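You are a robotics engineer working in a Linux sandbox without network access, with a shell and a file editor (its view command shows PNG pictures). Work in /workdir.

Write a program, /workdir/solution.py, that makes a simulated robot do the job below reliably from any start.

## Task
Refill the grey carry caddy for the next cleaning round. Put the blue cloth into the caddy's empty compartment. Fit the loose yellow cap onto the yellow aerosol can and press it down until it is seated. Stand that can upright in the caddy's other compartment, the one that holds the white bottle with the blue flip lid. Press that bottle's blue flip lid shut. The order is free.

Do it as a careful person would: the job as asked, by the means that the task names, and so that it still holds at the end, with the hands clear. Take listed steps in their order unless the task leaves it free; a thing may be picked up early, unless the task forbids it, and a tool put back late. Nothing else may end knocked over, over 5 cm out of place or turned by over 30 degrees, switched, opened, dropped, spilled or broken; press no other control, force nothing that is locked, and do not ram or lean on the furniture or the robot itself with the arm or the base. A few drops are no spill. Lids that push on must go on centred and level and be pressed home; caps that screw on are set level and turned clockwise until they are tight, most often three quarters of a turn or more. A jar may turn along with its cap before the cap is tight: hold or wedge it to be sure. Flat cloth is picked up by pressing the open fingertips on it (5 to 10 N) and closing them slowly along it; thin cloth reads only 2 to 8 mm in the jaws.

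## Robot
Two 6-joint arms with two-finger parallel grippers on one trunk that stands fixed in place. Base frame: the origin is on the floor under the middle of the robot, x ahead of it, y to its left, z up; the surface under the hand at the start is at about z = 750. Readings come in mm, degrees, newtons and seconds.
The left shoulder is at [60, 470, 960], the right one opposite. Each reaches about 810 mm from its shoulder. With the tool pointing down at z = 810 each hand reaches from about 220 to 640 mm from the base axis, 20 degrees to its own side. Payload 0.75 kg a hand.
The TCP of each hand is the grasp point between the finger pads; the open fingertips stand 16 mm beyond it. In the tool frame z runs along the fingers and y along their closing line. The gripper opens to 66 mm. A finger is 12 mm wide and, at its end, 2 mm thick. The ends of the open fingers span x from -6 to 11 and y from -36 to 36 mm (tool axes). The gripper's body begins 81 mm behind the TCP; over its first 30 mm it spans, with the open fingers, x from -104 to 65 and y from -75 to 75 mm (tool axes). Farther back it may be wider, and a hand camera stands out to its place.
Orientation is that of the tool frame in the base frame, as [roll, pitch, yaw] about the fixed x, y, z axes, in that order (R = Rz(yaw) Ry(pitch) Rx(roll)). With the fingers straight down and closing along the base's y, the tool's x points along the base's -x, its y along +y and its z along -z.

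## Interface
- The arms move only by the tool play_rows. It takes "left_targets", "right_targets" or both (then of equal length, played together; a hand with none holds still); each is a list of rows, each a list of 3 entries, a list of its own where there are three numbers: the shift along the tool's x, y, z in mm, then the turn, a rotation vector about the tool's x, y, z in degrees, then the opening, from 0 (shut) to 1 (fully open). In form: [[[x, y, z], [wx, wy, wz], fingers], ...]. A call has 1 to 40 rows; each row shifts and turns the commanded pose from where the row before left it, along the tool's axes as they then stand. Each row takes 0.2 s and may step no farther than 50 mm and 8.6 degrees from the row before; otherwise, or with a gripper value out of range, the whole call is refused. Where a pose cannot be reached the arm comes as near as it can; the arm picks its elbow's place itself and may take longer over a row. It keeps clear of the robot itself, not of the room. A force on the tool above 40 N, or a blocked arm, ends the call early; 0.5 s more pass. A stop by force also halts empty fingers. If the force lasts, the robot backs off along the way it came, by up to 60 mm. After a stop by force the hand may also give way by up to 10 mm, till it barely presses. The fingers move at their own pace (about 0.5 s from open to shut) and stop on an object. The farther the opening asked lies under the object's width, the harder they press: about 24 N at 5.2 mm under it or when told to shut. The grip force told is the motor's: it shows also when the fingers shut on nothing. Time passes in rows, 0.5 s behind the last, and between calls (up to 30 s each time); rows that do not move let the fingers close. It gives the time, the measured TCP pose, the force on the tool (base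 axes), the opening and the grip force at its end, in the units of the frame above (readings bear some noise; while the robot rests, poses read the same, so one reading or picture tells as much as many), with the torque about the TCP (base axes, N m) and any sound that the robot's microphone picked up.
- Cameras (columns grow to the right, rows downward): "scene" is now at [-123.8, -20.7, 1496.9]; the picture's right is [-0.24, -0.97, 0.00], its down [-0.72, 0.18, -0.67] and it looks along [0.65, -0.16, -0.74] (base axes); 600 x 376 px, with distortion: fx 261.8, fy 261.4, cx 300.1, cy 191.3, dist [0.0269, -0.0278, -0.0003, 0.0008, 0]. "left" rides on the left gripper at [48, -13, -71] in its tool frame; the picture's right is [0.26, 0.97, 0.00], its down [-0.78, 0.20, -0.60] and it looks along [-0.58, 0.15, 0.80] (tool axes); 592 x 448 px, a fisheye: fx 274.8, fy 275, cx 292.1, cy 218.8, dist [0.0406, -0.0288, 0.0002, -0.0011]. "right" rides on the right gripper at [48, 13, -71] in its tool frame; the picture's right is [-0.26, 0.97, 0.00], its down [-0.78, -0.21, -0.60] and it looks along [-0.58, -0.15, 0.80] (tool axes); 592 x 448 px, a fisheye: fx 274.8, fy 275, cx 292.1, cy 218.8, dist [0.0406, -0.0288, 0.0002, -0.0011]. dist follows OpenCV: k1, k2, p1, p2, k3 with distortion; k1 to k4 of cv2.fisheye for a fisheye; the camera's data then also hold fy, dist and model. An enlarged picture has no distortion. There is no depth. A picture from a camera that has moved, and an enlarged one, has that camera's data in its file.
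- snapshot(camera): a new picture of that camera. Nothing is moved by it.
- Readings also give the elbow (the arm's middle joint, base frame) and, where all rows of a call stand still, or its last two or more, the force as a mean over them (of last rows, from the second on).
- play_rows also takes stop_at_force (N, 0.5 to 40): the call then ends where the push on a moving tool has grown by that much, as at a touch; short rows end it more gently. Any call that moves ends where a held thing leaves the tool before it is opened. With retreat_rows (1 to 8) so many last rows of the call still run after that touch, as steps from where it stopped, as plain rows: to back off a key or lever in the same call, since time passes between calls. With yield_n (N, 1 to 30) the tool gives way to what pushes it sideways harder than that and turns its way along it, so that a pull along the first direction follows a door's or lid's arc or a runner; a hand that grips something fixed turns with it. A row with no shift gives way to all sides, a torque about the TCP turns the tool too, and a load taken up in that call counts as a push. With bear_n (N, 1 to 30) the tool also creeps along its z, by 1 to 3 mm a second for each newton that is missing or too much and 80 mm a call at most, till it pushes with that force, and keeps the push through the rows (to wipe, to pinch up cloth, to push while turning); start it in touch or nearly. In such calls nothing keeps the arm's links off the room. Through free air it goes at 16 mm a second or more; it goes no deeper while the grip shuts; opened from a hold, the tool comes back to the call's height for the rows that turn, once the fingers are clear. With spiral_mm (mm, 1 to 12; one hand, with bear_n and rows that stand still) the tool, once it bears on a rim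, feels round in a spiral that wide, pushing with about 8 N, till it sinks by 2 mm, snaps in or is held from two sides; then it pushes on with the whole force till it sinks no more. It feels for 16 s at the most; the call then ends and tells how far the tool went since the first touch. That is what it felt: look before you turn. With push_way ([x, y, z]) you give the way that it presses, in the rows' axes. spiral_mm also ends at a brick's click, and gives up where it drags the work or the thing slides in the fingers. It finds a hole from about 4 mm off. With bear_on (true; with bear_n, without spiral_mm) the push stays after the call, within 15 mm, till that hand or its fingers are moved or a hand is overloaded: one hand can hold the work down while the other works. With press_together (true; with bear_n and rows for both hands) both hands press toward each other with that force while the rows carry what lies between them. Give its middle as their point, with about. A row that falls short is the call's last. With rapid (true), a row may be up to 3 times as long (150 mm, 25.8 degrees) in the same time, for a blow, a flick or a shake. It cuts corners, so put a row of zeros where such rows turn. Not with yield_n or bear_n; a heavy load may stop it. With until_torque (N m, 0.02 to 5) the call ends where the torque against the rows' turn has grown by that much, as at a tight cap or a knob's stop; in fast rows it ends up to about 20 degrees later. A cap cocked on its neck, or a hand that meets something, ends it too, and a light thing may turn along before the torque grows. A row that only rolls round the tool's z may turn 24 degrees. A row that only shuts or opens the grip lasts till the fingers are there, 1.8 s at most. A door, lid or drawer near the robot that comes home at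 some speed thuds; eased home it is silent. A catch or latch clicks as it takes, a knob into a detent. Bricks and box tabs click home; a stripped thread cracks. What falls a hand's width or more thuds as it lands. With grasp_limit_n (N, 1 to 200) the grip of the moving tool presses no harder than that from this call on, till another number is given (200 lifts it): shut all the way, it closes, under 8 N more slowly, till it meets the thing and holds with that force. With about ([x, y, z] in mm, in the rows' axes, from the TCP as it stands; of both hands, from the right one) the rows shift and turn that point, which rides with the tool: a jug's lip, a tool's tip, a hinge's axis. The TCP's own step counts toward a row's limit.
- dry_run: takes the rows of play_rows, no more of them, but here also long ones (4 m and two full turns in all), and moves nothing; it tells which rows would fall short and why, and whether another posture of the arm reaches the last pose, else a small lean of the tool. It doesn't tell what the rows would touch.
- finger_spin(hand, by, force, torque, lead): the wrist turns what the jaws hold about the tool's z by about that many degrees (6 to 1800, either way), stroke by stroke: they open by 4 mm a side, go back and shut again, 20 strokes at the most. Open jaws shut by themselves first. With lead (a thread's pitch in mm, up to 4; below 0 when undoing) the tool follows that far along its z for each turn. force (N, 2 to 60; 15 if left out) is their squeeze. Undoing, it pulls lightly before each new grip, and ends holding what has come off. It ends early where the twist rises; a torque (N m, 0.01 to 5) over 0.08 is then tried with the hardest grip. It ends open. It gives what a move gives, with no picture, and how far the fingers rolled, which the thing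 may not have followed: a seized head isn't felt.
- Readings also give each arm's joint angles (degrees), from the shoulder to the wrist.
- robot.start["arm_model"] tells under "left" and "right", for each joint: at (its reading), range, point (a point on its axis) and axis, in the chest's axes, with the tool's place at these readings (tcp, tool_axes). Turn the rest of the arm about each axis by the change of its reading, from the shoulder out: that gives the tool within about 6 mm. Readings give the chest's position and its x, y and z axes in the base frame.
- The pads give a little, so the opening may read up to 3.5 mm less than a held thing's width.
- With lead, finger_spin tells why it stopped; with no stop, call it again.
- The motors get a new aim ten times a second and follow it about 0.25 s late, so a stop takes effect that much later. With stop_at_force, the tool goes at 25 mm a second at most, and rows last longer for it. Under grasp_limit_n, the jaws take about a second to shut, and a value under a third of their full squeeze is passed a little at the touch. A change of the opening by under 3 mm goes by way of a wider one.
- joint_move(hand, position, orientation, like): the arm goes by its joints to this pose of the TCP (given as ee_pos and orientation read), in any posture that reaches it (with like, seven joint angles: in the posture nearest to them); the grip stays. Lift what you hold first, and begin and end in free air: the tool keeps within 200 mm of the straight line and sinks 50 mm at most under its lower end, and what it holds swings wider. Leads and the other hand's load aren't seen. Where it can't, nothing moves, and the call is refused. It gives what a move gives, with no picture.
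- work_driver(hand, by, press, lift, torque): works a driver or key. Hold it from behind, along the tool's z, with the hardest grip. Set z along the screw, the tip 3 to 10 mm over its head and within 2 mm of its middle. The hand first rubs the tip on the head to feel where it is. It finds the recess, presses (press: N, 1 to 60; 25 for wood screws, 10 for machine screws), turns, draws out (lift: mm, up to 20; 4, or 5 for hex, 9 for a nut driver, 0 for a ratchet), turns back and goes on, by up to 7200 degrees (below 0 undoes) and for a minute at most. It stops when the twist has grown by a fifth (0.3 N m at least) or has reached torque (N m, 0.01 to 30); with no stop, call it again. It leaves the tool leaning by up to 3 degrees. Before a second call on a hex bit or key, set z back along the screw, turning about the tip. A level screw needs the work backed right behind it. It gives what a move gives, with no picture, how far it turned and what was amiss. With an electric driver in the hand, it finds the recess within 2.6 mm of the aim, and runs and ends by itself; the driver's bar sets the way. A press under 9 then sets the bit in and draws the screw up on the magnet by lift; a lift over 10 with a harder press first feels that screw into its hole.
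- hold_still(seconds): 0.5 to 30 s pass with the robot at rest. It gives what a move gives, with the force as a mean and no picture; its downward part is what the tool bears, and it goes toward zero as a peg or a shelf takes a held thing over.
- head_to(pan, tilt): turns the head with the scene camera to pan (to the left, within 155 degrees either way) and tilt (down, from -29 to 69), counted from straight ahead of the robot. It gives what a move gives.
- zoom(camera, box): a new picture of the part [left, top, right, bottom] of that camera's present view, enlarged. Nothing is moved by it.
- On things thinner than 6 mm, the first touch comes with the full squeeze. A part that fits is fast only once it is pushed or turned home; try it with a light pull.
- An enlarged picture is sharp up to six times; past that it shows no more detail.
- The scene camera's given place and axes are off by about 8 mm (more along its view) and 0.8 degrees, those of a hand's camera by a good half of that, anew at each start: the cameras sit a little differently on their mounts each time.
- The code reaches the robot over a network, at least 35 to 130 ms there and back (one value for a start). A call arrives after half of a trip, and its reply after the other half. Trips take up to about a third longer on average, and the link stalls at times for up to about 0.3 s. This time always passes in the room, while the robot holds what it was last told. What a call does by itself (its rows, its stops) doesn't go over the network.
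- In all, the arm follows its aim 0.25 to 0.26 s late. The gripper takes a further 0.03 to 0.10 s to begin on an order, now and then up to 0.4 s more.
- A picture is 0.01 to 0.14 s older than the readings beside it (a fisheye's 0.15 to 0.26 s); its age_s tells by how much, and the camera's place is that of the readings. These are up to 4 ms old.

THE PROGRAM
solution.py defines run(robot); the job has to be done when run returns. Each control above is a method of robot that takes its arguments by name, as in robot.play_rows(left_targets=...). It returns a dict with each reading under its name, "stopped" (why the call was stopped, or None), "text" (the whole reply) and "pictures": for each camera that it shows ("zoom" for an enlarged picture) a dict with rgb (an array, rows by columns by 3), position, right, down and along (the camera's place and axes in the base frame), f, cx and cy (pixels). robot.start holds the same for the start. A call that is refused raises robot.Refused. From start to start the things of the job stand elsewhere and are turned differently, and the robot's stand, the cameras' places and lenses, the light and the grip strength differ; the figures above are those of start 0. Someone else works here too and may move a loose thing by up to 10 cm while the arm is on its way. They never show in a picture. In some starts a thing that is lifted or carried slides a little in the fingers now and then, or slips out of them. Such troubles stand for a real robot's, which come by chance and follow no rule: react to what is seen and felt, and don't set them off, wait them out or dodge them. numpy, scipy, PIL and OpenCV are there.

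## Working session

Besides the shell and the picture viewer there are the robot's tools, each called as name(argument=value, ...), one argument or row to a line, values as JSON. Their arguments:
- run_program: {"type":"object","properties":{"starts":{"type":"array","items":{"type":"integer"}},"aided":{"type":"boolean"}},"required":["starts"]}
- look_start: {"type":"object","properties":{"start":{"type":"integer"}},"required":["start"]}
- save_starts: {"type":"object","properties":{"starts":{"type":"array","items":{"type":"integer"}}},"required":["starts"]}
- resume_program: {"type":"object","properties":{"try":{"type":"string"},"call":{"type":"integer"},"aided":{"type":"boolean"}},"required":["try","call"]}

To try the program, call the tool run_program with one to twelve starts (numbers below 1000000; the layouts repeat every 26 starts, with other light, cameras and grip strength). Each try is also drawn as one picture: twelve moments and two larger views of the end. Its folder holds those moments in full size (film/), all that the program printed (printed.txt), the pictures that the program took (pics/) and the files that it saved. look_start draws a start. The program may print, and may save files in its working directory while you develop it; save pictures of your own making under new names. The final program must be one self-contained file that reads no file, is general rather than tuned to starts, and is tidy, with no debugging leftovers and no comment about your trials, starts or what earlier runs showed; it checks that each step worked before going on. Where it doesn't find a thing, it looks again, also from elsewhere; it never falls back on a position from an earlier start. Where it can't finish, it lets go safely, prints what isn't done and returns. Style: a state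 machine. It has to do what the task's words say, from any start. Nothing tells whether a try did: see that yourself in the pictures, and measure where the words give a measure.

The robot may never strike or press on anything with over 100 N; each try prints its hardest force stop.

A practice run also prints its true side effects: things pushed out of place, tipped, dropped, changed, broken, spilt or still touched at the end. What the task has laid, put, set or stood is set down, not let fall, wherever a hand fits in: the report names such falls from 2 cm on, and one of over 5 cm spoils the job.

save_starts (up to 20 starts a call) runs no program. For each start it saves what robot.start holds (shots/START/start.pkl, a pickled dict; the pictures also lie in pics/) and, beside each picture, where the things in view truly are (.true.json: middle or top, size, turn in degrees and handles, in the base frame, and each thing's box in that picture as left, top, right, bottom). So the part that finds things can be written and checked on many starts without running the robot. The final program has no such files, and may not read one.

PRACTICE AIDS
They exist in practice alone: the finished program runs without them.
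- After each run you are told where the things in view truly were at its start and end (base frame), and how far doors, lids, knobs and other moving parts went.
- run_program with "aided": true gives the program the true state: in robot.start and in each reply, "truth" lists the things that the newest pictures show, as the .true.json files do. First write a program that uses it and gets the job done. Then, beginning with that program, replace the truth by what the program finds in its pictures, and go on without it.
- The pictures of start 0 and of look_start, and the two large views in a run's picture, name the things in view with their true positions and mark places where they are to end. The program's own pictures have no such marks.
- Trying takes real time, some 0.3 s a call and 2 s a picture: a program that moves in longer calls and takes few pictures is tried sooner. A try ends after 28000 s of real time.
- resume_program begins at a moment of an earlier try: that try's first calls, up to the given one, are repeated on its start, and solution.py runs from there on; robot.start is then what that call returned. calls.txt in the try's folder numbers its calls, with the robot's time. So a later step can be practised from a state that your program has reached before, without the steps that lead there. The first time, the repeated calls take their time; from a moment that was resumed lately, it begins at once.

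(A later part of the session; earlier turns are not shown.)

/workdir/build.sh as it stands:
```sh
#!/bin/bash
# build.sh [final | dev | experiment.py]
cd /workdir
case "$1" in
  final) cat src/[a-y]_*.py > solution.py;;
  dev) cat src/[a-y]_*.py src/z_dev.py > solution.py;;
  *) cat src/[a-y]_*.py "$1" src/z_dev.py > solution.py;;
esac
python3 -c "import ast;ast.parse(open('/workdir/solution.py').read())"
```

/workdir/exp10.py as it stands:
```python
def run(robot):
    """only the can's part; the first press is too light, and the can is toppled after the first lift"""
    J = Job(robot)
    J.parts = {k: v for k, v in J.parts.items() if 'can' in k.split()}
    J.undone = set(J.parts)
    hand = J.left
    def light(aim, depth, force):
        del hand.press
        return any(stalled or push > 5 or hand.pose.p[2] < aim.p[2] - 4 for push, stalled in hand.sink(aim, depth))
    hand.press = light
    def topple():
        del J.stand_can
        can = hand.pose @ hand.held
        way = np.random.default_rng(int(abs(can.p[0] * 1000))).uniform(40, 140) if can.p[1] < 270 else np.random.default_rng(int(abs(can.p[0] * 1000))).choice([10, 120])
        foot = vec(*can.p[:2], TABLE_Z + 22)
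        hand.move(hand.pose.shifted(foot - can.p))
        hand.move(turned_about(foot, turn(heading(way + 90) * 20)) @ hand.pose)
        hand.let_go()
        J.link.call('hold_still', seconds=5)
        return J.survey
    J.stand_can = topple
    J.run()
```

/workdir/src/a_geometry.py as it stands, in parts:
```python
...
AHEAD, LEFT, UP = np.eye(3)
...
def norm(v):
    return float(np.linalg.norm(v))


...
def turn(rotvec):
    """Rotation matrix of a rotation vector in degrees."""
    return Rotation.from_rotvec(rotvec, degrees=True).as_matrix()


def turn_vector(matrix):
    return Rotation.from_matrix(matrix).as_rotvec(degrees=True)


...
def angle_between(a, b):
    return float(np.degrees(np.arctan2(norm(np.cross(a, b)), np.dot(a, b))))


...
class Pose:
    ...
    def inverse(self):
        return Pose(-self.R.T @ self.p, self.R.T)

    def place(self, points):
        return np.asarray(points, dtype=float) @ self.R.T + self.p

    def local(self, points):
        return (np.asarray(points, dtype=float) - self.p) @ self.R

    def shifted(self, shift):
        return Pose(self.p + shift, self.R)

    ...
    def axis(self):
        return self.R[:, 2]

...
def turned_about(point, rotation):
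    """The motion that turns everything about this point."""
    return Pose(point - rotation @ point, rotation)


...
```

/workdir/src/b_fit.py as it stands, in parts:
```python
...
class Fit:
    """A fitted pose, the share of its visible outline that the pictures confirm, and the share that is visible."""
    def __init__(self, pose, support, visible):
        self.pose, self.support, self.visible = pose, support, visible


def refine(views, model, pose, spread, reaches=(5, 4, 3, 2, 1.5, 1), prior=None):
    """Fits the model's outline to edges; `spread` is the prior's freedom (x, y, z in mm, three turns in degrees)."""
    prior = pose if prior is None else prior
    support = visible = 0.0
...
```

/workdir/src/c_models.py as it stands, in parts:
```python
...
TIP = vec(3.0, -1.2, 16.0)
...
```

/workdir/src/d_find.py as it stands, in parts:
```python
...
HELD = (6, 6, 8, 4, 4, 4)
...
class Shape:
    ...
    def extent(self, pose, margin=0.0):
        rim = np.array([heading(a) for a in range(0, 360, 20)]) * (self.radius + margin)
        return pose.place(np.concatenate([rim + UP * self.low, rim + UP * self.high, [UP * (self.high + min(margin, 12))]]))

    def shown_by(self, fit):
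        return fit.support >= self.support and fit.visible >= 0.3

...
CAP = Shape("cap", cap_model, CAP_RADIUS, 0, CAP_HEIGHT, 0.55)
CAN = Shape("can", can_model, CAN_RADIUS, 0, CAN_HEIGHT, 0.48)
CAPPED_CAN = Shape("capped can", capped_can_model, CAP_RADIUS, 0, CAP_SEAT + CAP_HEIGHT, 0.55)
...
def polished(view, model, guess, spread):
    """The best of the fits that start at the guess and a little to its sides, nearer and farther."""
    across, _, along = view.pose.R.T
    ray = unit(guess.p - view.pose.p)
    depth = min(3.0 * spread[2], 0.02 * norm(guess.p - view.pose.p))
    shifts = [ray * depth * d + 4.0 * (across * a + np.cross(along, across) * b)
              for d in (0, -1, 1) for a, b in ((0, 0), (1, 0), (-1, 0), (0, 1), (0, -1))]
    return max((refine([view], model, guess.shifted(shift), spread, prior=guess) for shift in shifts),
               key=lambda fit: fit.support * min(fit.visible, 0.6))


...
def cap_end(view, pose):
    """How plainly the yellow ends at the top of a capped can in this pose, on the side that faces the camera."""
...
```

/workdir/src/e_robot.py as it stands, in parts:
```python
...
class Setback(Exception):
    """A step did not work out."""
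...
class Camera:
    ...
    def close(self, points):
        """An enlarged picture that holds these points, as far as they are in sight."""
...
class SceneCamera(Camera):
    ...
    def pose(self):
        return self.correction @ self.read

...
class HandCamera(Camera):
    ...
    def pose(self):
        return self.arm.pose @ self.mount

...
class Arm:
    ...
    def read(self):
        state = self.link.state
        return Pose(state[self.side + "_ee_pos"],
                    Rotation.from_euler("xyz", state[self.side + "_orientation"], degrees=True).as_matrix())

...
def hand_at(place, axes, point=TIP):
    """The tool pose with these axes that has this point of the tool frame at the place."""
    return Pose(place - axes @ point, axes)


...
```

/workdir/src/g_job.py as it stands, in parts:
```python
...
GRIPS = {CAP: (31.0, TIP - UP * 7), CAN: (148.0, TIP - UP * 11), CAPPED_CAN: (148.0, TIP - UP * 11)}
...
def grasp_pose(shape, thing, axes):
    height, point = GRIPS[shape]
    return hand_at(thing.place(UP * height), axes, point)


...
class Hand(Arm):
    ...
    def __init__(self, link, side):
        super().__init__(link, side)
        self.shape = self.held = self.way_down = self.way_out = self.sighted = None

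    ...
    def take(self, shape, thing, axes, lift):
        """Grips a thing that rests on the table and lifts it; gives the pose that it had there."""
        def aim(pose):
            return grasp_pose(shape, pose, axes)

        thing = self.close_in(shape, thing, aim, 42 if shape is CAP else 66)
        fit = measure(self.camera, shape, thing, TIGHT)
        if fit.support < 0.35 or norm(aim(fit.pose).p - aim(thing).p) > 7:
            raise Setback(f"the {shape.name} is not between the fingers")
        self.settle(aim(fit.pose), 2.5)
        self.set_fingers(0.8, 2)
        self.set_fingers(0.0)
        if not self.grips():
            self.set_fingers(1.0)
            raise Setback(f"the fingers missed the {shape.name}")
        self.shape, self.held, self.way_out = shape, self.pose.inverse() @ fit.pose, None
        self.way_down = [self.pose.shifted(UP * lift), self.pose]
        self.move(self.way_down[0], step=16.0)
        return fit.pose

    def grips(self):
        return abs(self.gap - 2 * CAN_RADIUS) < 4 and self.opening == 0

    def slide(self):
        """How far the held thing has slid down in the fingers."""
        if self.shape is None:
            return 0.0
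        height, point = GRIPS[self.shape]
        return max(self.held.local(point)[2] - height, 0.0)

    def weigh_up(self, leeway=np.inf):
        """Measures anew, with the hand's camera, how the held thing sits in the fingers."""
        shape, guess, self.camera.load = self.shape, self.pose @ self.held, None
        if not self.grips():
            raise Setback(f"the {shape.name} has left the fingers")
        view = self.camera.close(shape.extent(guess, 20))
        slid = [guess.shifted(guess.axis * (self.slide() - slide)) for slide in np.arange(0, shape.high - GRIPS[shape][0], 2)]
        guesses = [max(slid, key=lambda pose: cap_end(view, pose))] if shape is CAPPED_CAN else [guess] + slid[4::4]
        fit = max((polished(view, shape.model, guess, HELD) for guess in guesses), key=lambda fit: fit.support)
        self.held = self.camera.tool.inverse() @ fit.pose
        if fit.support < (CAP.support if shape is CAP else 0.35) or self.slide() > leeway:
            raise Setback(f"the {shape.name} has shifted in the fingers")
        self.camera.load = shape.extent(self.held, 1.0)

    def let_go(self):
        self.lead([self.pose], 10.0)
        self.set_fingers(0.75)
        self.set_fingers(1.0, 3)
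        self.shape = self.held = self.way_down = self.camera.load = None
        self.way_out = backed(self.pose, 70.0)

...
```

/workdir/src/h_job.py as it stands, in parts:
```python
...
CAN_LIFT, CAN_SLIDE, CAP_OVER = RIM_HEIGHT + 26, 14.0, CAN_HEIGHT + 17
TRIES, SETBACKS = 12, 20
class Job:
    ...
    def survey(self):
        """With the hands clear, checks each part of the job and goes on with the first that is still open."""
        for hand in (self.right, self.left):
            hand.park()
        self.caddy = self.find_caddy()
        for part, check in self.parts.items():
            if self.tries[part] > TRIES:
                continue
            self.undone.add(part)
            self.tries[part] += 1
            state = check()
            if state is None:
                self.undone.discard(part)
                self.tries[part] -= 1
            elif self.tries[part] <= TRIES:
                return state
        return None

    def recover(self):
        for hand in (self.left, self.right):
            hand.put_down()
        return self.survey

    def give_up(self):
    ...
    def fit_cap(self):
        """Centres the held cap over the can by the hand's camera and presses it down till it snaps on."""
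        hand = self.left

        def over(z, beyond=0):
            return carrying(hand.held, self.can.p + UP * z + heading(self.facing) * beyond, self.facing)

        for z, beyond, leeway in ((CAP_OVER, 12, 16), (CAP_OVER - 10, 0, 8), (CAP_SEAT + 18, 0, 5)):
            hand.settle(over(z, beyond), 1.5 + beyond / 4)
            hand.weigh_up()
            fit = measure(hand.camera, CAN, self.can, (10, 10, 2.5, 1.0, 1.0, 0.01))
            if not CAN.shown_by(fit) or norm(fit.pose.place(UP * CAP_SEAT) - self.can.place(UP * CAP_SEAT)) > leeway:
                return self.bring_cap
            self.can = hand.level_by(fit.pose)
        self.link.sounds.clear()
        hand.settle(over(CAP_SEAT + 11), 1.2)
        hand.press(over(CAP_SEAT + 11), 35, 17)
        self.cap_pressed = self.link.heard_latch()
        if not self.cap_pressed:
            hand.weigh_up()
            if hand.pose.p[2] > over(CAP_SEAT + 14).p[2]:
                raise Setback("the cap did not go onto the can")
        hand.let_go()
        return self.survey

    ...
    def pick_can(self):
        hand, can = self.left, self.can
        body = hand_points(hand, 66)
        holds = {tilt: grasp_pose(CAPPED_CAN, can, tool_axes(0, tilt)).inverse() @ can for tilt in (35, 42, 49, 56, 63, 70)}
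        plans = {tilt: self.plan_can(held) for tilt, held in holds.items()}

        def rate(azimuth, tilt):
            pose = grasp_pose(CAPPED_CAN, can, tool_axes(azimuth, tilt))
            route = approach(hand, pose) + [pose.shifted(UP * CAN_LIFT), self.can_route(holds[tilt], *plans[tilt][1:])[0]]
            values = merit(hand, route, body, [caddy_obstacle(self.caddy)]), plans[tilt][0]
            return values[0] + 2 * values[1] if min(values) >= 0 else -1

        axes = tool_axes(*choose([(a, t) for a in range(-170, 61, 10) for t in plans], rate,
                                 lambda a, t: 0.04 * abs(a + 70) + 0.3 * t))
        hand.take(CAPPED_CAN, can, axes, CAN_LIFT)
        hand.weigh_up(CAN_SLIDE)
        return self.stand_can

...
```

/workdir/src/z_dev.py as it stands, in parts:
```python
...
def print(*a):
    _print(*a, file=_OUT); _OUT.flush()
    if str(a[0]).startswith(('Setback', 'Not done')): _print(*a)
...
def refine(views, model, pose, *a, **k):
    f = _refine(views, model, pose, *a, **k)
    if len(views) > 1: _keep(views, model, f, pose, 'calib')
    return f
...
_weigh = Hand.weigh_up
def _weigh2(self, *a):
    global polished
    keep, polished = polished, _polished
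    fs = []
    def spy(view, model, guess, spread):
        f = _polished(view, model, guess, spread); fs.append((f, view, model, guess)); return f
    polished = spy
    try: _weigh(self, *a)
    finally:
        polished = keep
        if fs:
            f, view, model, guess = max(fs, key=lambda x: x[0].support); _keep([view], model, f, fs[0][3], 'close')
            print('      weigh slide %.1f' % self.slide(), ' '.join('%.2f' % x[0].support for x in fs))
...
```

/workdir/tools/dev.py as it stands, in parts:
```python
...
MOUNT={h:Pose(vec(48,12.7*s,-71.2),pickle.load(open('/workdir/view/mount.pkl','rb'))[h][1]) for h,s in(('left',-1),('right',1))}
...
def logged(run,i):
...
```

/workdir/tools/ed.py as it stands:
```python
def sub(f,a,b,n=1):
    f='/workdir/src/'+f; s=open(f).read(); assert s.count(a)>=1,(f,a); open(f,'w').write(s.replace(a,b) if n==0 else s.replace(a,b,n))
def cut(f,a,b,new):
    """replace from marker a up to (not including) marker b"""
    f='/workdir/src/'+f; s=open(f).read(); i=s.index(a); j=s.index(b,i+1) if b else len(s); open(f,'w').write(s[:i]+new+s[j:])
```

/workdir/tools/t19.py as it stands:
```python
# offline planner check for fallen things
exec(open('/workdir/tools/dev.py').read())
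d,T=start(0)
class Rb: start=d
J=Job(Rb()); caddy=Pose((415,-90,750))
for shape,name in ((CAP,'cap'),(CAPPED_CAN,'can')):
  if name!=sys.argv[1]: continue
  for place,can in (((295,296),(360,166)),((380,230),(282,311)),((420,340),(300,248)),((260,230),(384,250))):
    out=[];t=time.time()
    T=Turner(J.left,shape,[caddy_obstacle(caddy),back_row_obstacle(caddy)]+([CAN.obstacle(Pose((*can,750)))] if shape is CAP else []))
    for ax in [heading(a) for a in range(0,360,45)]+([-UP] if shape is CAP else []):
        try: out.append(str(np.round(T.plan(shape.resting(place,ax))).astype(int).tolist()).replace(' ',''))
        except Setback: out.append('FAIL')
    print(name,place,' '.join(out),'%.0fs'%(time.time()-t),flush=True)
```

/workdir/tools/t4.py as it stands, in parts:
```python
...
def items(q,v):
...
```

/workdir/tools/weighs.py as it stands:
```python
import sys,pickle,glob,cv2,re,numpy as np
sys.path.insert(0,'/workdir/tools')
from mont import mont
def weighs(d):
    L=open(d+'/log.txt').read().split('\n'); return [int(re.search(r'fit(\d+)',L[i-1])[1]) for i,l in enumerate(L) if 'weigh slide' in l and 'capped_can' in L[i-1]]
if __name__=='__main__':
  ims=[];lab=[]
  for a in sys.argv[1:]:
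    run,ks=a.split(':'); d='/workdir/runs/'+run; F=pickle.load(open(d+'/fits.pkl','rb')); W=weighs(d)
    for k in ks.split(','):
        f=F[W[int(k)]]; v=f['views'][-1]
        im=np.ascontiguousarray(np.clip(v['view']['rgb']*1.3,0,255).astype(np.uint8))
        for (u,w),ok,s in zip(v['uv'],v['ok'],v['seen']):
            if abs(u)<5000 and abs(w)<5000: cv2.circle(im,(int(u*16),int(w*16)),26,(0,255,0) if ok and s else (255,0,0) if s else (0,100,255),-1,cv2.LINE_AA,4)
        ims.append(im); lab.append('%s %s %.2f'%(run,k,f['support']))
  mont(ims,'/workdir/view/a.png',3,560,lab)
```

```bash
cd /workdir && python3 - <<'EOF'
import sys; sys.path.insert(0,'tools')
from ed import sub,cut
sub('g_job.py','''    height, point = GRIPS[shape]
    return hand_at(thing.place(UP * height), axes, point)
''','''    """A standing can hangs from a high grip; a lying one is gripped near its middle, lest it swing in the fingers."""
    height, point = GRIPS[shape]
    return hand_at(thing.place(UP * (height if thing.axis[2] > 0.5 else min(height, 116.0))), axes, point)
''')
sub('g_job.py','''self.shape = self.held = self.way_down = self.way_out = self.sighted = None''','''self.shape = self.held = self.first_held = self.way_down = self.way_out = self.sighted = None''')
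sub('g_job.py','''        self.shape, self.held, self.way_out = shape, self.pose.inverse() @ fit.pose, None
''','''        self.shape, self.way_out = shape, None
        self.held = self.first_held = self.pose.inverse() @ fit.pose
''')
cut('g_job.py','''    def slide(self):''','''    def let_go''','''    def slide(self):
        """How far the held thing has slid down in the fingers."""
        return 0.0 if self.shape is None else max(self.held.local(TIP)[2] - self.first_held.local(TIP)[2], 0.0)

    def weigh_up(self, leeway=np.inf):
        """Measures anew, with the hand's camera, how the held thing sits in the fingers: it may have slid or swung."""
        shape, last, self.camera.load = self.shape, self.pose @ self.held, None
        if not self.grips():
            raise Setback(f"the {shape.name} has left the fingers")
        view, pads = self.camera.close(shape.extent(last, 20)), self.pose.place(GRIPS[shape][1])
        slides, fits = np.arange(0, shape.high - self.first_held.local(TIP)[2], 2) - self.slide(), []
        for swing in (0, 8, -8, 16, -16, 24, -24):
            swung = turned_about(pads, turn(self.pose.R[:, 1] * swing)) @ last
            slid = [swung.shifted(-swung.axis * slide) for slide in slides]
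            guesses = [max(slid, key=lambda pose: cap_end(view, pose))] if shape is CAPPED_CAN else [swung] + slid[4::4]
            fits += [polished(view, shape.model, guess, HELD) for guess in guesses]
            fit = max(fits, key=Fit.weight)
            if fit.weight() > 0.3:
                break
        self.held = self.camera.tool.inverse() @ fit.pose
        if fit.support < (CAP.support if shape is CAP else 0.35) or self.slide() > leeway:
            raise Setback(f"the {shape.name} has shifted in the fingers")
        self.camera.load = shape.extent(self.held, 1.0)

''')
sub('b_fit.py','''        self.pose, self.support, self.visible = pose, support, visible
''','''        self.pose, self.support, self.visible = pose, support, visible

    def weight(self):
        """The support, which counts for less where little is visible."""
        return self.support * min(self.visible, 0.6)
''')
sub('d_find.py','''    return max((refine([view], model, guess.shifted(shift), spread, prior=guess) for shift in shifts),
               key=lambda fit: fit.support * min(fit.visible, 0.6))''','''    return max((refine([view], model, guess.shifted(shift), spread, prior=guess) for shift in shifts), key=Fit.weight)''')
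sub('h_job.py','''            if not CAN.shown_by(fit) or norm(''','''            if fit.support < CAN.support or norm(''')
sub('z_dev.py',"key=lambda x: x[0].support)","key=lambda x: x[0].weight())")
EOF
cat > tools/t24.py <<'EOF'
# weigh_up's pivot search on logged views
exec(open('/workdir/tools/dev.py').read())
from weighs import weighs
import os,re
for pat in sys.argv[1:]:
  for d in sorted(glob.glob('/workdir/runs/%s*'%pat)):
    run=os.path.basename(d)
    for k,i in enumerate(weighs(d)):
        vs,g,f=logged(run,i); v=vs[0]; out=[]
        tool=v.pose@MOUNT['left'].inverse(); pads=tool.place(GRIPS[CAN][1])
        for sw in (0,8,-8,16,-16,24,-24):
            s=turned_about(pads,turn(tool.R[:,1]*sw))@g
            slid=[s.shifted(-s.axis*x) for x in np.arange(-4,68,2)]
            b=max(slid,key=lambda p:cap_end(v,p)); ff=polished(v,capped_can_model,b,HELD)
            out.append('%.2f(%3.0f,%3.0f)'%(ff.weight(),turn_vector(ff.pose.R@g.R.T)@tool.R[:,1],ff.pose.local(pads)[2]-g.local(pads)[2]))
        print(run[4:],k,' '.join(out),flush=True)
EOF
(OMP_NUM_THREADS=1 python3 tools/t24.py 033_start24 033_start7 028_start49 028_start58 028_start55 > /tmp/a.txt & OMP_NUM_THREADS=1 timeout 560 python3 tools/t19.py can; wait; cat /tmp/a.txt)
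```

```text
can (295, 296) [0,-30,0] [45,-45,0] [90,-45,-60] [315,0,-45,0,0] [360,15,60] [45,15,60] [90,15,0] [-45,-30,-60] 3s
can (380, 230) [0,-15,30] [45,-15,-30] [90,-45,-90] [315,15,150] [360,15,90] [45,15,30] [90,15,0] [-45,-15,90] 3s
can (420, 340) [0,0,90,0,0] [45,-15,0] [90,-45,-30] [135,-15,-90] [360,15,-150] [-135,-45,60] [-90,-30,0] [-45,-15,-30] 3s
can (260, 230) [0,-15,0] [45,-30,0] [90,-30,-60] [315,15,90] [180,-15,60] [45,15,0] [90,15,-30] [-45,-15,60] 3s
start24 0 0.34( -3, -2) 0.33( -1,  2) 0.40( -5, -2) 0.22( 13, 14) 0.26(-12, -5) 0.22( 23, 18) 0.25(-23,  7)
start24 1 0.11( -3, -2) 0.09(  6, -4) 0.24(-11,  1) 0.13( 13, 20) 0.43(-22, -3) 0.03( 23, 18) 0.39(-23, -3)
start24 2 0.15( -2,  3) 0.08(  7, -1) 0.23( -9, -1) 0.06( 16, -3) 0.30(-19, -3) 0.07( 25,-12) 0.30(-24,  0)
start7 0 0.34(  1,  1) 0.29( -1,  1) 0.32( -6, -1) 0.24( 15,  4) 0.28(-18, 10) 0.23( 20,  8) 0.31(-26, 11)
start7 1 0.43( -7,  1) 0.27(  5, -1) 0.43( -8,  0) 0.24( 12, -4) 0.40( -9,  0) 0.17( 24, -9) 0.33(-20,  2)
start7 2 0.33( -0, -1) 0.24(  4,  5) 0.31( -6, -1) 0.20( 13,  4) 0.26(-17, 10) 0.20( 21,  8) 0.30(-25, 11)
start7 3 0.34(  1, -3) 0.29(  2, -2) 0.33( -3, -3) 0.23( 13,  4) 0.30(-18, 10) 0.21( 22,  7) 0.31(-24,  9)
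start7 4 0.35( -0, -1) 0.31(  1, -1) 0.34( -5, -1) 0.20( 13,  4) 0.34( -9, -2) 0.20( 22,  6) 0.28(-23, 10)
start7 5 0.35( -0, -1) 0.33(  1, -1) 0.32( -4, -0) 0.22( 13,  4) 0.31(-10, -2) 0.19( 21,  8) 0.28(-24, 11)
start49 0 0.30( -0,  1) 0.25(  3,  5) 0.31( -6,  0) 0.22( 15,  9) 0.25(-18, 14) 0.18( 22,  9) 0.29(-25, 13)
start49 1 0.33(  0,  0) 0.31(  1,  1) 0.31( -5, -4) 0.20( 15,  8) 0.29(-19, 10) 0.23( 21, 12) 0.29(-24,  7)
start49 2 0.33( -1,  2) 0.26(  3,  5) 0.33( -5, -1) 0.21( 13, 10) 0.26(-17, 10) 0.19( 23,  9) 0.30(-24, 10)
start49 3 0.36(  1, -0) 0.33(  2,  2) 0.34( -4, -3) 0.23( 13,  8) 0.27(-17, 12) 0.21( 23, 10) 0.32(-22,  9)
start58 0 0.31( -0, -1) 0.29(  4, -2) 0.31( -4, -4) 0.18( 15,  7) 0.23(-16, 11) 0.21( 24,  1) 0.25(-25, 13)
start58 1 0.32(  1,  0) 0.28(  2,  1) 0.25( -4, -1) 0.22( 13, 24) 0.21(-16, 12) 0.17( 25,  5) 0.25(-24, 14)
start58 2 0.32(  1,  0) 0.31(  2,  0) 0.31( -4, -3) 0.25( 13,  5) 0.23(-18, 11) 0.19( 23,  9) 0.24(-24, 14)
start58 3 0.38( -1, -4) 0.32(  1, -3) 0.34( -2, -4) 0.30( 14,  3) 0.23(-16,  9) 0.19( 23,  7) 0.26(-23, 12)
start55 0 0.37( -0, -1) 0.35(  0, -1) 0.35( -1, -0) 0.21( 14, 10) 0.26(-16, 12) 0.26( 21, 12) 0.27(-24, 12)
start55 1 0.33(  0, -1) 0.34(  0, -1) 0.35( -3, -4) 0.20( 14, 10) 0.28(-19, 14) 0.23( 23, 17) 0.25(-22, 12)
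start55 2 0.33( -0, -1) 0.34(  0, -1) 0.34( -2, -3) 0.18( 18, 22) 0.25(-13,  9) 0.20( 23, 15) 0.27(-23, 11)
start55 3 0.34( -2, -1) 0.30( -0,  1) 0.33( -4, -2) 0.20( 15, 29) 0.22(-17,  9) 0.23( 25,  6) 0.28(-23, 10)
```

```bash
cd /workdir && python3 - <<'EOF'
import sys; sys.path.insert(0,'tools')
from ed import sub,cut
cut('g_job.py','''    def weigh_up(self''','''        self.held = self.camera.tool.inverse() @ fit.pose
        if fit.support < (CAP''','''    def weigh_up(self, leeway=np.inf, swings=(0,)):
        """Measures anew, with the hand's camera, how the held thing sits in the fingers.

        It may have slid along its axis, and swung about the pads by one of these angles."""
        shape, last, self.camera.load = self.shape, self.pose @ self.held, None
        if not self.grips():
            raise Setback(f"the {shape.name} has left the fingers")
        view, pads = self.camera.close(shape.extent(last, 20)), self.pose.place(GRIPS[shape][1])
        slides, guesses = np.arange(0, shape.high - self.first_held.local(TIP)[2], 2) - self.slide(), []
        for swung in (turned_about(pads, turn(self.pose.R[:, 1] * swing)) @ last for swing in swings):
            slid = [swung.shifted(-swung.axis * slide) for slide in slides]
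            guesses += [max(slid, key=lambda pose: cap_end(view, pose))] if shape is CAPPED_CAN else [swung] + slid[4::4]
        fit = max((polished(view, shape.model, guess, HELD) for guess in guesses),
                  key=lambda fit: fit.weight() - 0.002 * angle_between(fit.pose.axis, last.axis))
''')
sub('h_job.py','''        hand.weigh_up(CAN_SLIDE)
        thing = hand.pose @ hand.held''','''        hand.weigh_up(swings=range(-24, 25, 8))
        thing = hand.pose @ hand.held''')
sub('z_dev.py','def _weigh2(self, *a):','def _weigh2(self, *a, **k):')
sub('z_dev.py','try: _weigh(self, *a)','try: _weigh(self, *a, **k)')
EOF
sed -i 's/turn(heading(way + 90) \* 20)/turn(heading(way + 90) * 30)/; s/TABLE_Z + 22/TABLE_Z + 24/; /hand.press = light/d' exp10.py; ./build.sh exp10.py; grep -n "set_down" src/*.py
```

```text
src/g_job.py:151:    def set_down(self, pose, margin):
src/g_job.py:168:            self.set_down(low, 25)
src/h_job.py:388:        hand.set_down(route()[3], 14)
src/h_job.py:420:        hand.set_down(hovering(shape, hand.held, axes, vec(*thing.place(UP * shape.radius)[:2], floor)), TURN_LIFT)
```

run_program(
  starts=[0,3,7,13,20,24],
  aided=true,
)

```text
start 0: the program ran to its end; ended at 187 s after 158 calls; force stops 0; side effects: none; picture: runs/034_start0/film.png
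truly, at the start (base frame, mm): cleaning cloth middle [320.0, -452.0, 753.0], its own corners [[183.0, -332.0, 753.0], [200.0, -588.0, 753.0], [457.0, -572.0, 754.0], [440.0, -315.0, 755.0]], 100% lying open; caddy top [332.0, -90.0, 755.0], turned -90.0 degrees; furniture polish can middle [360.0, 166.0, 847.0], turned 116.0 degrees; cream cleaner flip lid middle [482.0, -201.0, 977.0], turned to 120.0 degrees (shut 0.0, open 150.0); cream cleaner middle [449.0, -201.0, 857.0], turned -90.0 degrees; carry caddy middle [390.0, -90.0, 856.0], turned -90.0 degrees; lid middle [370.0, 270.0, 776.0], turned -90.0 degrees
truly, at the end (base frame, mm): cleaning cloth middle [320.0, -452.0, 753.0], its own corners [[183.0, -332.0, 753.0], [200.0, -588.0, 753.0], [457.0, -572.0, 754.0], [440.0, -315.0, 755.0]], 100% lying open; caddy top [332.0, -90.0, 755.0], turned -90.0 degrees; furniture polish can middle [467.0, 24.0, 853.0], turned 103.0 degrees; cream cleaner flip lid middle [482.0, -201.0, 976.0], turned to 120.1 degrees (shut 0.0, open 150.0)
truly, parts that move: cream cleaner flip lid turns from 0 (shut) to 150 (open) degrees: 120 at the start, 120 to 120.1 on the way, 120.1 at the end
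Setback in survey: the left arm fell short of its aim.

start 3: the program ran to its end; ended at 245 s after 188 calls; force stops 0; side effects: none; picture: runs/034_start3/film.png
truly, at the start (base frame, mm): cleaning cloth middle [370.0, -502.0, 753.0], its own corners [[232.0, -382.0, 753.0], [249.0, -638.0, 753.0], [507.0, -622.0, 754.0], [490.0, -365.0, 755.0]], 100% lying open; caddy top [381.0, -140.0, 755.0], turned -90.0 degrees; furniture polish can middle [226.0, 166.0, 847.0], turned 71.0 degrees; cream cleaner flip lid middle [532.0, -251.0, 977.0], turned to 120.0 degrees (shut 0.0, open 150.0); cream cleaner middle [498.0, -250.0, 857.0], turned -90.0 degrees; carry caddy middle [440.0, -140.0, 856.0], turned -90.0 degrees
truly, at the end (base frame, mm): cleaning cloth middle [370.0, -502.0, 753.0], its own corners [[232.0, -382.0, 753.0], [249.0, -638.0, 753.0], [507.0, -622.0, 754.0], [490.0, -365.0, 755.0]], 100% lying open; caddy top [382.0, -140.0, 755.0], turned -90.0 degrees; furniture polish can middle [510.0, -26.0, 852.0], turned 62.0 degrees; cream cleaner flip lid middle [532.0, -251.0, 976.0], turned to 120.2 degrees (shut 0.0, open 150.0)
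truly, parts that move: cream cleaner flip lid turns from 0 (shut) to 150 (open) degrees: 120 at the start, 120 to 120.2 on the way, 120.2 at the end
Setback in pick_can: the capped can has shifted in the fingers.

start 7: the program ran to its end; ended at 1730 s after 378 calls; force stops 0; side effects: polish on the floor; picture: runs/034_start7/film.png
truly, at the start (base frame, mm): cleaning cloth middle [320.0, -452.0, 753.0], its own corners [[182.0, -332.0, 753.0], [199.0, -588.0, 753.0], [457.0, -572.0, 754.0], [440.0, -315.0, 755.0]], 100% lying open; caddy top [331.0, -90.0, 755.0], turned -90.0 degrees; furniture polish can middle [282.0, 311.0, 847.0], turned 121.0 degrees; cream cleaner flip lid middle [482.0, -201.0, 977.0], turned to 120.0 degrees (shut 0.0, open 150.0); cream cleaner middle [448.0, -200.0, 857.0], turned -90.0 degrees; carry caddy middle [390.0, -90.0, 856.0], turned -90.0 degrees; lid middle [370.0, 270.0, 776.0], turned -90.0 degrees; spare bin bag middle [508.0, 125.0, 761.0]
truly, at the end (base frame, mm): cleaning cloth middle [320.0, -452.0, 753.0], its own corners [[182.0, -332.0, 753.0], [199.0, -588.0, 753.0], [457.0, -572.0, 754.0], [440.0, -315.0, 755.0]], 100% lying open; caddy top [331.0, -90.0, 755.0], turned -90.0 degrees; caddy top [448.0, -90.0, 755.0], turned -90.0 degrees; cream cleaner flip lid middle [482.0, -201.0, 977.0], turned to 120.0 degrees (shut 0.0, open 150.0)
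truly, parts that move: cream cleaner flip lid turns from 0 (shut) to 150 (open) degrees: 120 at the start, 120 to 120 on the way, 120 at the end
Setback in survey: the can and its cap were not found on the table.
Setback in survey: the can and its cap were not found on the table.
Setback in survey: the can and its cap were not found on the table.
Setback in survey: the can and its cap were not found on the table.
Setback in survey: the can and its cap were not found on the table.
Setback in survey: the can and its cap were not found on the table.
Setback in survey: the can and its cap were not found on the table.
Setback in survey: the can and its cap were not found on the table.
Setback in pick_can: the capped can is not where it was seen.
Setback in survey: the can and its cap were not found on the table.
Setback in survey: the can and its cap were not found on the table.
Not done: the can does not stand capped in the caddy.

start 13: the program ran to its end; ended at 243 s after 189 calls; force stops 0; side effects: none; picture: runs/034_start13/film.png
truly, at the start (base frame, mm): cleaning cloth middle [320.0, -452.0, 753.0], its own corners [[182.0, -332.0, 753.0], [199.0, -588.0, 753.0], [457.0, -572.0, 754.0], [440.0, -315.0, 755.0]], 100% lying open; caddy top [331.0, -90.0, 755.0], turned -90.0 degrees; furniture polish can middle [352.0, 148.0, 847.0], turned -29.0 degrees; cream cleaner flip lid middle [482.0, -201.0, 976.0], turned to 120.1 degrees (shut 0.0, open 150.0); cream cleaner middle [448.0, -200.0, 857.0], turned -90.0 degrees; carry caddy middle [390.0, -90.0, 856.0], turned -90.0 degrees; lid middle [370.0, 270.0, 776.0], turned -90.0 degrees
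truly, at the end (base frame, mm): cleaning cloth middle [320.0, -452.0, 753.0], its own corners [[182.0, -332.0, 753.0], [199.0, -588.0, 753.0], [457.0, -572.0, 754.0], [440.0, -315.0, 755.0]], 100% lying open; caddy top [332.0, -90.0, 755.0], turned -90.0 degrees; furniture polish can middle [459.0, 28.0, 853.0], turned -97.0 degrees; cream cleaner flip lid middle [482.0, -201.0, 976.0], turned to 120.2 degrees (shut 0.0, open 150.0)
truly, parts that move: cream cleaner flip lid turns from 0 (shut) to 150 (open) degrees: 120.1 at the start, 120.1 to 120.2 on the way, 120.2 at the end

start 20: the program ran to its end; ended at 203 s after 159 calls; force stops 0; side effects: none; picture: runs/034_start20/film.png
truly, at the start (base frame, mm): cleaning cloth middle [370.0, -452.0, 753.0], its own corners [[233.0, -332.0, 753.0], [250.0, -588.0, 753.0], [507.0, -572.0, 754.0], [490.0, -315.0, 755.0]], 100% lying open; caddy top [381.0, -90.0, 755.0], turned -90.0 degrees; furniture polish can middle [245.0, 117.0, 847.0], turned 95.0 degrees; cream cleaner flip lid middle [532.0, -201.0, 977.0], turned to 120.0 degrees (shut 0.0, open 150.0); cream cleaner middle [498.0, -200.0, 857.0], turned -90.0 degrees; carry caddy middle [440.0, -90.0, 856.0], turned -90.0 degrees; lid middle [420.0, 270.0, 776.0], turned -90.0 degrees
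truly, at the end (base frame, mm): cleaning cloth middle [370.0, -452.0, 753.0], its own corners [[233.0, -332.0, 753.0], [250.0, -588.0, 753.0], [507.0, -572.0, 754.0], [490.0, -315.0, 755.0]], 100% lying open; caddy top [382.0, -90.0, 755.0], turned -90.0 degrees; furniture polish can middle [504.0, 28.0, 852.0], turned 108.0 degrees; cream cleaner flip lid middle [532.0, -201.0, 976.0], turned to 120.2 degrees (shut 0.0, open 150.0)
truly, parts that move: cream cleaner flip lid turns from 0 (shut) to 150 (open) degrees: 120 at the start, 120 to 120.2 on the way, 120.2 at the end
Setback in topple: the left arm fell short of its aim.

start 24: the program ran to its end; ended at 203 s after 167 calls; force stops 0; side effects: none; picture: runs/034_start24/film.png
truly, at the start (base frame, mm): cleaning cloth middle [370.0, -502.0, 753.0], its own corners [[233.0, -382.0, 753.0], [250.0, -638.0, 753.0], [507.0, -622.0, 754.0], [490.0, -365.0, 755.0]], 100% lying open; caddy top [381.0, -140.0, 755.0], turned -90.0 degrees; furniture polish can middle [248.0, 105.0, 847.0], turned 25.0 degrees; cream cleaner flip lid middle [532.0, -251.0, 977.0], turned to 120.0 degrees (shut 0.0, open 150.0); cream cleaner middle [498.0, -250.0, 857.0], turned -90.0 degrees; carry caddy middle [440.0, -140.0, 856.0], turned -90.0 degrees
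truly, at the end (base frame, mm): cleaning cloth middle [370.0, -502.0, 753.0], its own corners [[233.0, -382.0, 753.0], [250.0, -638.0, 753.0], [507.0, -622.0, 754.0], [490.0, -365.0, 755.0]], 100% lying open; caddy top [382.0, -140.0, 755.0], turned -90.0 degrees; furniture polish can middle [504.0, -26.0, 853.0], turned 45.0 degrees; cream cleaner flip lid middle [532.0, -251.0, 976.0], turned to 120.1 degrees (shut 0.0, open 150.0)
truly, parts that move: cream cleaner flip lid turns from 0 (shut) to 150 (open) degrees: 120 at the start, 120 to 120.1 on the way, 120.1 at the end
Setback in topple: the left arm fell short of its aim.
```

```bash
cd /workdir; for s in 0 3 7 13 20 24; do echo "--- $s"; grep -E "^==|Setback|!!" runs/034_start$s/log.txt | grep -vE "== survey|check_can|== recover" | sed -E 's/.*F (\[[^]]*\]).*!! (.{0,60}).*/\1\2/; s/^== //' | cut -c1-90 | head -14 | tr '\n' '|'; echo; done; echo; grep -B12 -A8 "Setback in survey" runs/034_start0/log.txt | cut -c1-150; echo; grep -A400 "== pick_can" runs/034_start7/log.txt | grep -vE "TRUE lid|wide|calib" | sed -n 14,40p | cut -c1-160
```

```text
--- 0
pick_cap 5s|bring_cap 36s|fit_cap 42s|[ 4 -4 18]['heard: snap']|pick_can 76s|[ 4 -2  6]['left hand out of reach, approached as far as the arm can: |pick_can 122s|stand_can 150s|Setback in survey: the left arm fell short of its aim.|
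--- 3
pick_cap 6s|bring_cap 28s|fit_cap 32s|[ 3 -4 19]['heard: snap']|pick_can 75s|Setback in pick_can: the capped can has shifted in the fingers.|pick_can 135s|pick_can 184s|stand_can 210s|
--- 7
pick_cap 9s|bring_cap 37s|fit_cap 43s|[-1  0 19]['heard: snap']|pick_can 78s|[ 1  2 -7]['heard: thud']|Setback in survey: the can and its cap were not found on the table.|Setback in survey: the can and its cap were not found on the table.|Setback in survey: the can and its cap were not found on the table.|Setback in survey: the can and its cap were not found on the table.|Setback in survey: the can and its cap were not found on the table.|Setback in survey: the can and its cap were not found on the table.|Setback in survey: the can and its cap were not found on the table.|Setback in survey: the can and its cap were not found on the table.|
--- 13
pick_cap 6s|bring_cap 29s|fit_cap 32s|[ 6 -8 18]['heard: snap']|pick_can 68s|[ 3  2 -8]['heard: thud']|right_can 120s|pick_can 182s|stand_can 207s|
--- 20
pick_cap 9s|bring_cap 37s|fit_cap 41s|[ 4 -4 18]['heard: snap']|pick_can 75s|[ 3 -4  4]['left hand out of reach, approached as far as the arm can: |Setback in topple: the left arm fell short of its aim.|pick_can 138s|stand_can 166s|
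--- 24
pick_cap 6s|bring_cap 34s|fit_cap 38s|[ 4 -6 13]['heard: snap']|pick_can 73s|[ 3 -4  3]['left hand out of reach, approached as far as the arm can: |Setback in topple: the left arm fell short of its aim.|pick_can 136s|stand_can 164s|

   #146 171s l2 [460.5, 23.7, 900.4] [176  53  73] F [ 3 -2  2] g 55.9  
   #147 172s l2 [460.4, 23.2, 900.5] [176  54  73] F [-3  2  5] g 55.9  
   #148 173s l2 [460.5, 22.6, 900.0] [176  54  73] F [-4  3  6] g 55.9  
         TRUE furniture polish can [467.  24. 853.] tilt 1
         TRUE lid [468.  23. 945.] tilt 1
   #149 174s l2 [461.4, 21.6, 900.2] [176  54  73] F [10 -6  3] g 55.9  
   #150 175s l1 [461.3, 21.4, 900.3] [176  54  73] F [ 5 -3  4] g 55.9  
   #151 176s l3 [459.9, 22.1, 898.3] [176  54  73] F [-2  2  2] g 66.0  
== survey 176s
   #152 178s l7 [473.7, 75.9, 935.4] [176  55  73] F [ 22 -11  -4] g 66.0  
   #153 180s l6 [476.0, 72.5, 1014.0] [175  56  73] F [-2  1 -9] g 66.0  
   #154 185s l22 [265.7, 468.8, 1136.2] [-179    0  174] F [11 -1  9] g 66.0  
Setback in survey: the left arm fell short of its aim.
== recover 185s
== survey 185s
   #155 186s l3 [275.6, 501.1, 1129.9] [-180    0 -180] F [-10  -3 -10] g 66.0  
      fit66 close caddy [373.1 -83.6 749.8] tilt [-0.   0.   0.6] sup 0.80 vis 1.00 moved [-0.  -0.2 -0.2]
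== check_can 186s
      fit67 wide seated_cap [445.8  30.9 757.5] tilt [-0.2 -0.  -0. ] sup 0.81 vis 1.00 moved [0. 0. 0.]
      fit68 close seated_cap [443.7  30.2 759.4] tilt [-0.3 -0.1  0. ] sup 0.77 vis 1.00 moved [-2.1 -0.8  1.9]
   -> None {'caddy': array([373.1, -83.6, 750. ]), 'top': None, 'can': array([350.7, 234.6, 750. ]), 'cap': array([351.6, 277.4, 750. ])} None

      fit40 close capped_can [277.3 308.8 746.2] tilt [   0.1   -0.1 -145.3] sup 0.75 vis 0.80 moved [0.  0.1 0.3]
   #78 95s l9 [279.0, 310.1, 900.6] [-176   54   83] F [4 2 6] g 65.9  
   #79 96s l2 [278.0, 311.1, 898.9] [-176   54   83] F [ 3 -1  6] g 65.9  
      fit41 close capped_can [275.2 312.1 744.4] tilt [   0.1   -0.  -145.3] sup 0.53 vis 0.75 moved [-1.7  3.1 -1.7]
   #81 98s l2 [276.7, 313.8, 897.5] [-176   54   83] F [ 5 -4  3] g 65.9  
   #82 99s l2 [276.1, 314.0, 897.5] [-176   54   84] F [ 0 -1  4] g 56.3  
   #83 100s l1 [276.1, 314.0, 897.5] [-176   54   84] F [ 0 -1  3] g 56.0  
         TRUE furniture polish can [276. 317. 991.] tilt 0
   #84 103s l11 [274.5, 318.9, 1041.4] [-176   54   84] F [  1  -4 -12] g 55.7  
      fit42 close capped_can [271.6 312.7 887. ] tilt [  -1.2   -2.2 -145. ] sup 0.59 vis 0.70 moved [-2.  -4.2 -1.4]
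      weigh slide 1.9 0.59
         TRUE furniture polish can [279. 315. 878.] tilt 1
   #86 105s l5 [276.0, 316.7, 928.0] [-176   54   84] F [2 2 3] g 55.7  
         TRUE furniture polish can [326. 323. 862.] tilt 30
   #87 107s l6 [349.2, 328.6, 904.1] [-126   51  125] F [-13  -2   0] g 55.7  
   #88 108s l2 [350.0, 328.6, 904.4] [-126   51  125] F [-14  -2   0] g 55.7  
   #89 109s l1 [349.5, 329.1, 903.7] [-126   50  125] F [ 0  1 -1] g 55.7  
         TRUE furniture polish can [331. 339. 847.] tilt 33
   #90 110s l3 [350.4, 328.7, 904.2] [-126   51  125] F [ 0 -2  0] g 65.9  
== survey 116s
         TRUE furniture polish can [348. 413. 842.] tilt 42
   #92 118s l7 [377.7, 388.1, 928.4] [-125   51  126] F [-14  -4   0] g 65.9  
         TRUE furniture polish can [430. 569. 844.] tilt 39
   #93 120s l6 [377.5, 391.6, 1012.0] [-125   50  126] F [-1 -1 -9] g 65.9  
         TRUE furniture polish can [431. 731.  98.] tilt 0
   #94 124s l20 [278.6, 501.2, 1133.3] [-179    2 -180] F [ 1  2 -7] g 65.9  !! ['heard: thud']
      fit43 close caddy [386.  -94.9 750. ] tilt [ 0.  -0.  -0.1] sup 0.83 vis 1.00 moved [-0.  -0.1  0. ]
```

```bash
cd /workdir && python3 - <<'EOF'
import sys; sys.path.insert(0,'tools')
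from ed import sub,cut
cut('h_job.py','''        for part, check in self.parts.items():''','''    def recover(self)''','''        for part, check in self.parts.items():
            if self.tries[part] > TRIES:
                continue
            self.undone.add(part)
            try:
                state = check()
            except Setback:
                self.tries[part] += TRIES // 2
                raise
            if state is None:
                self.undone.discard(part)
                continue
            self.tries[part] += 1
            if self.tries[part] <= TRIES:
                return state
        return None

''')
EOF
./build.sh dev; cp -r src bak/src_035
```

```text
(no output)
```

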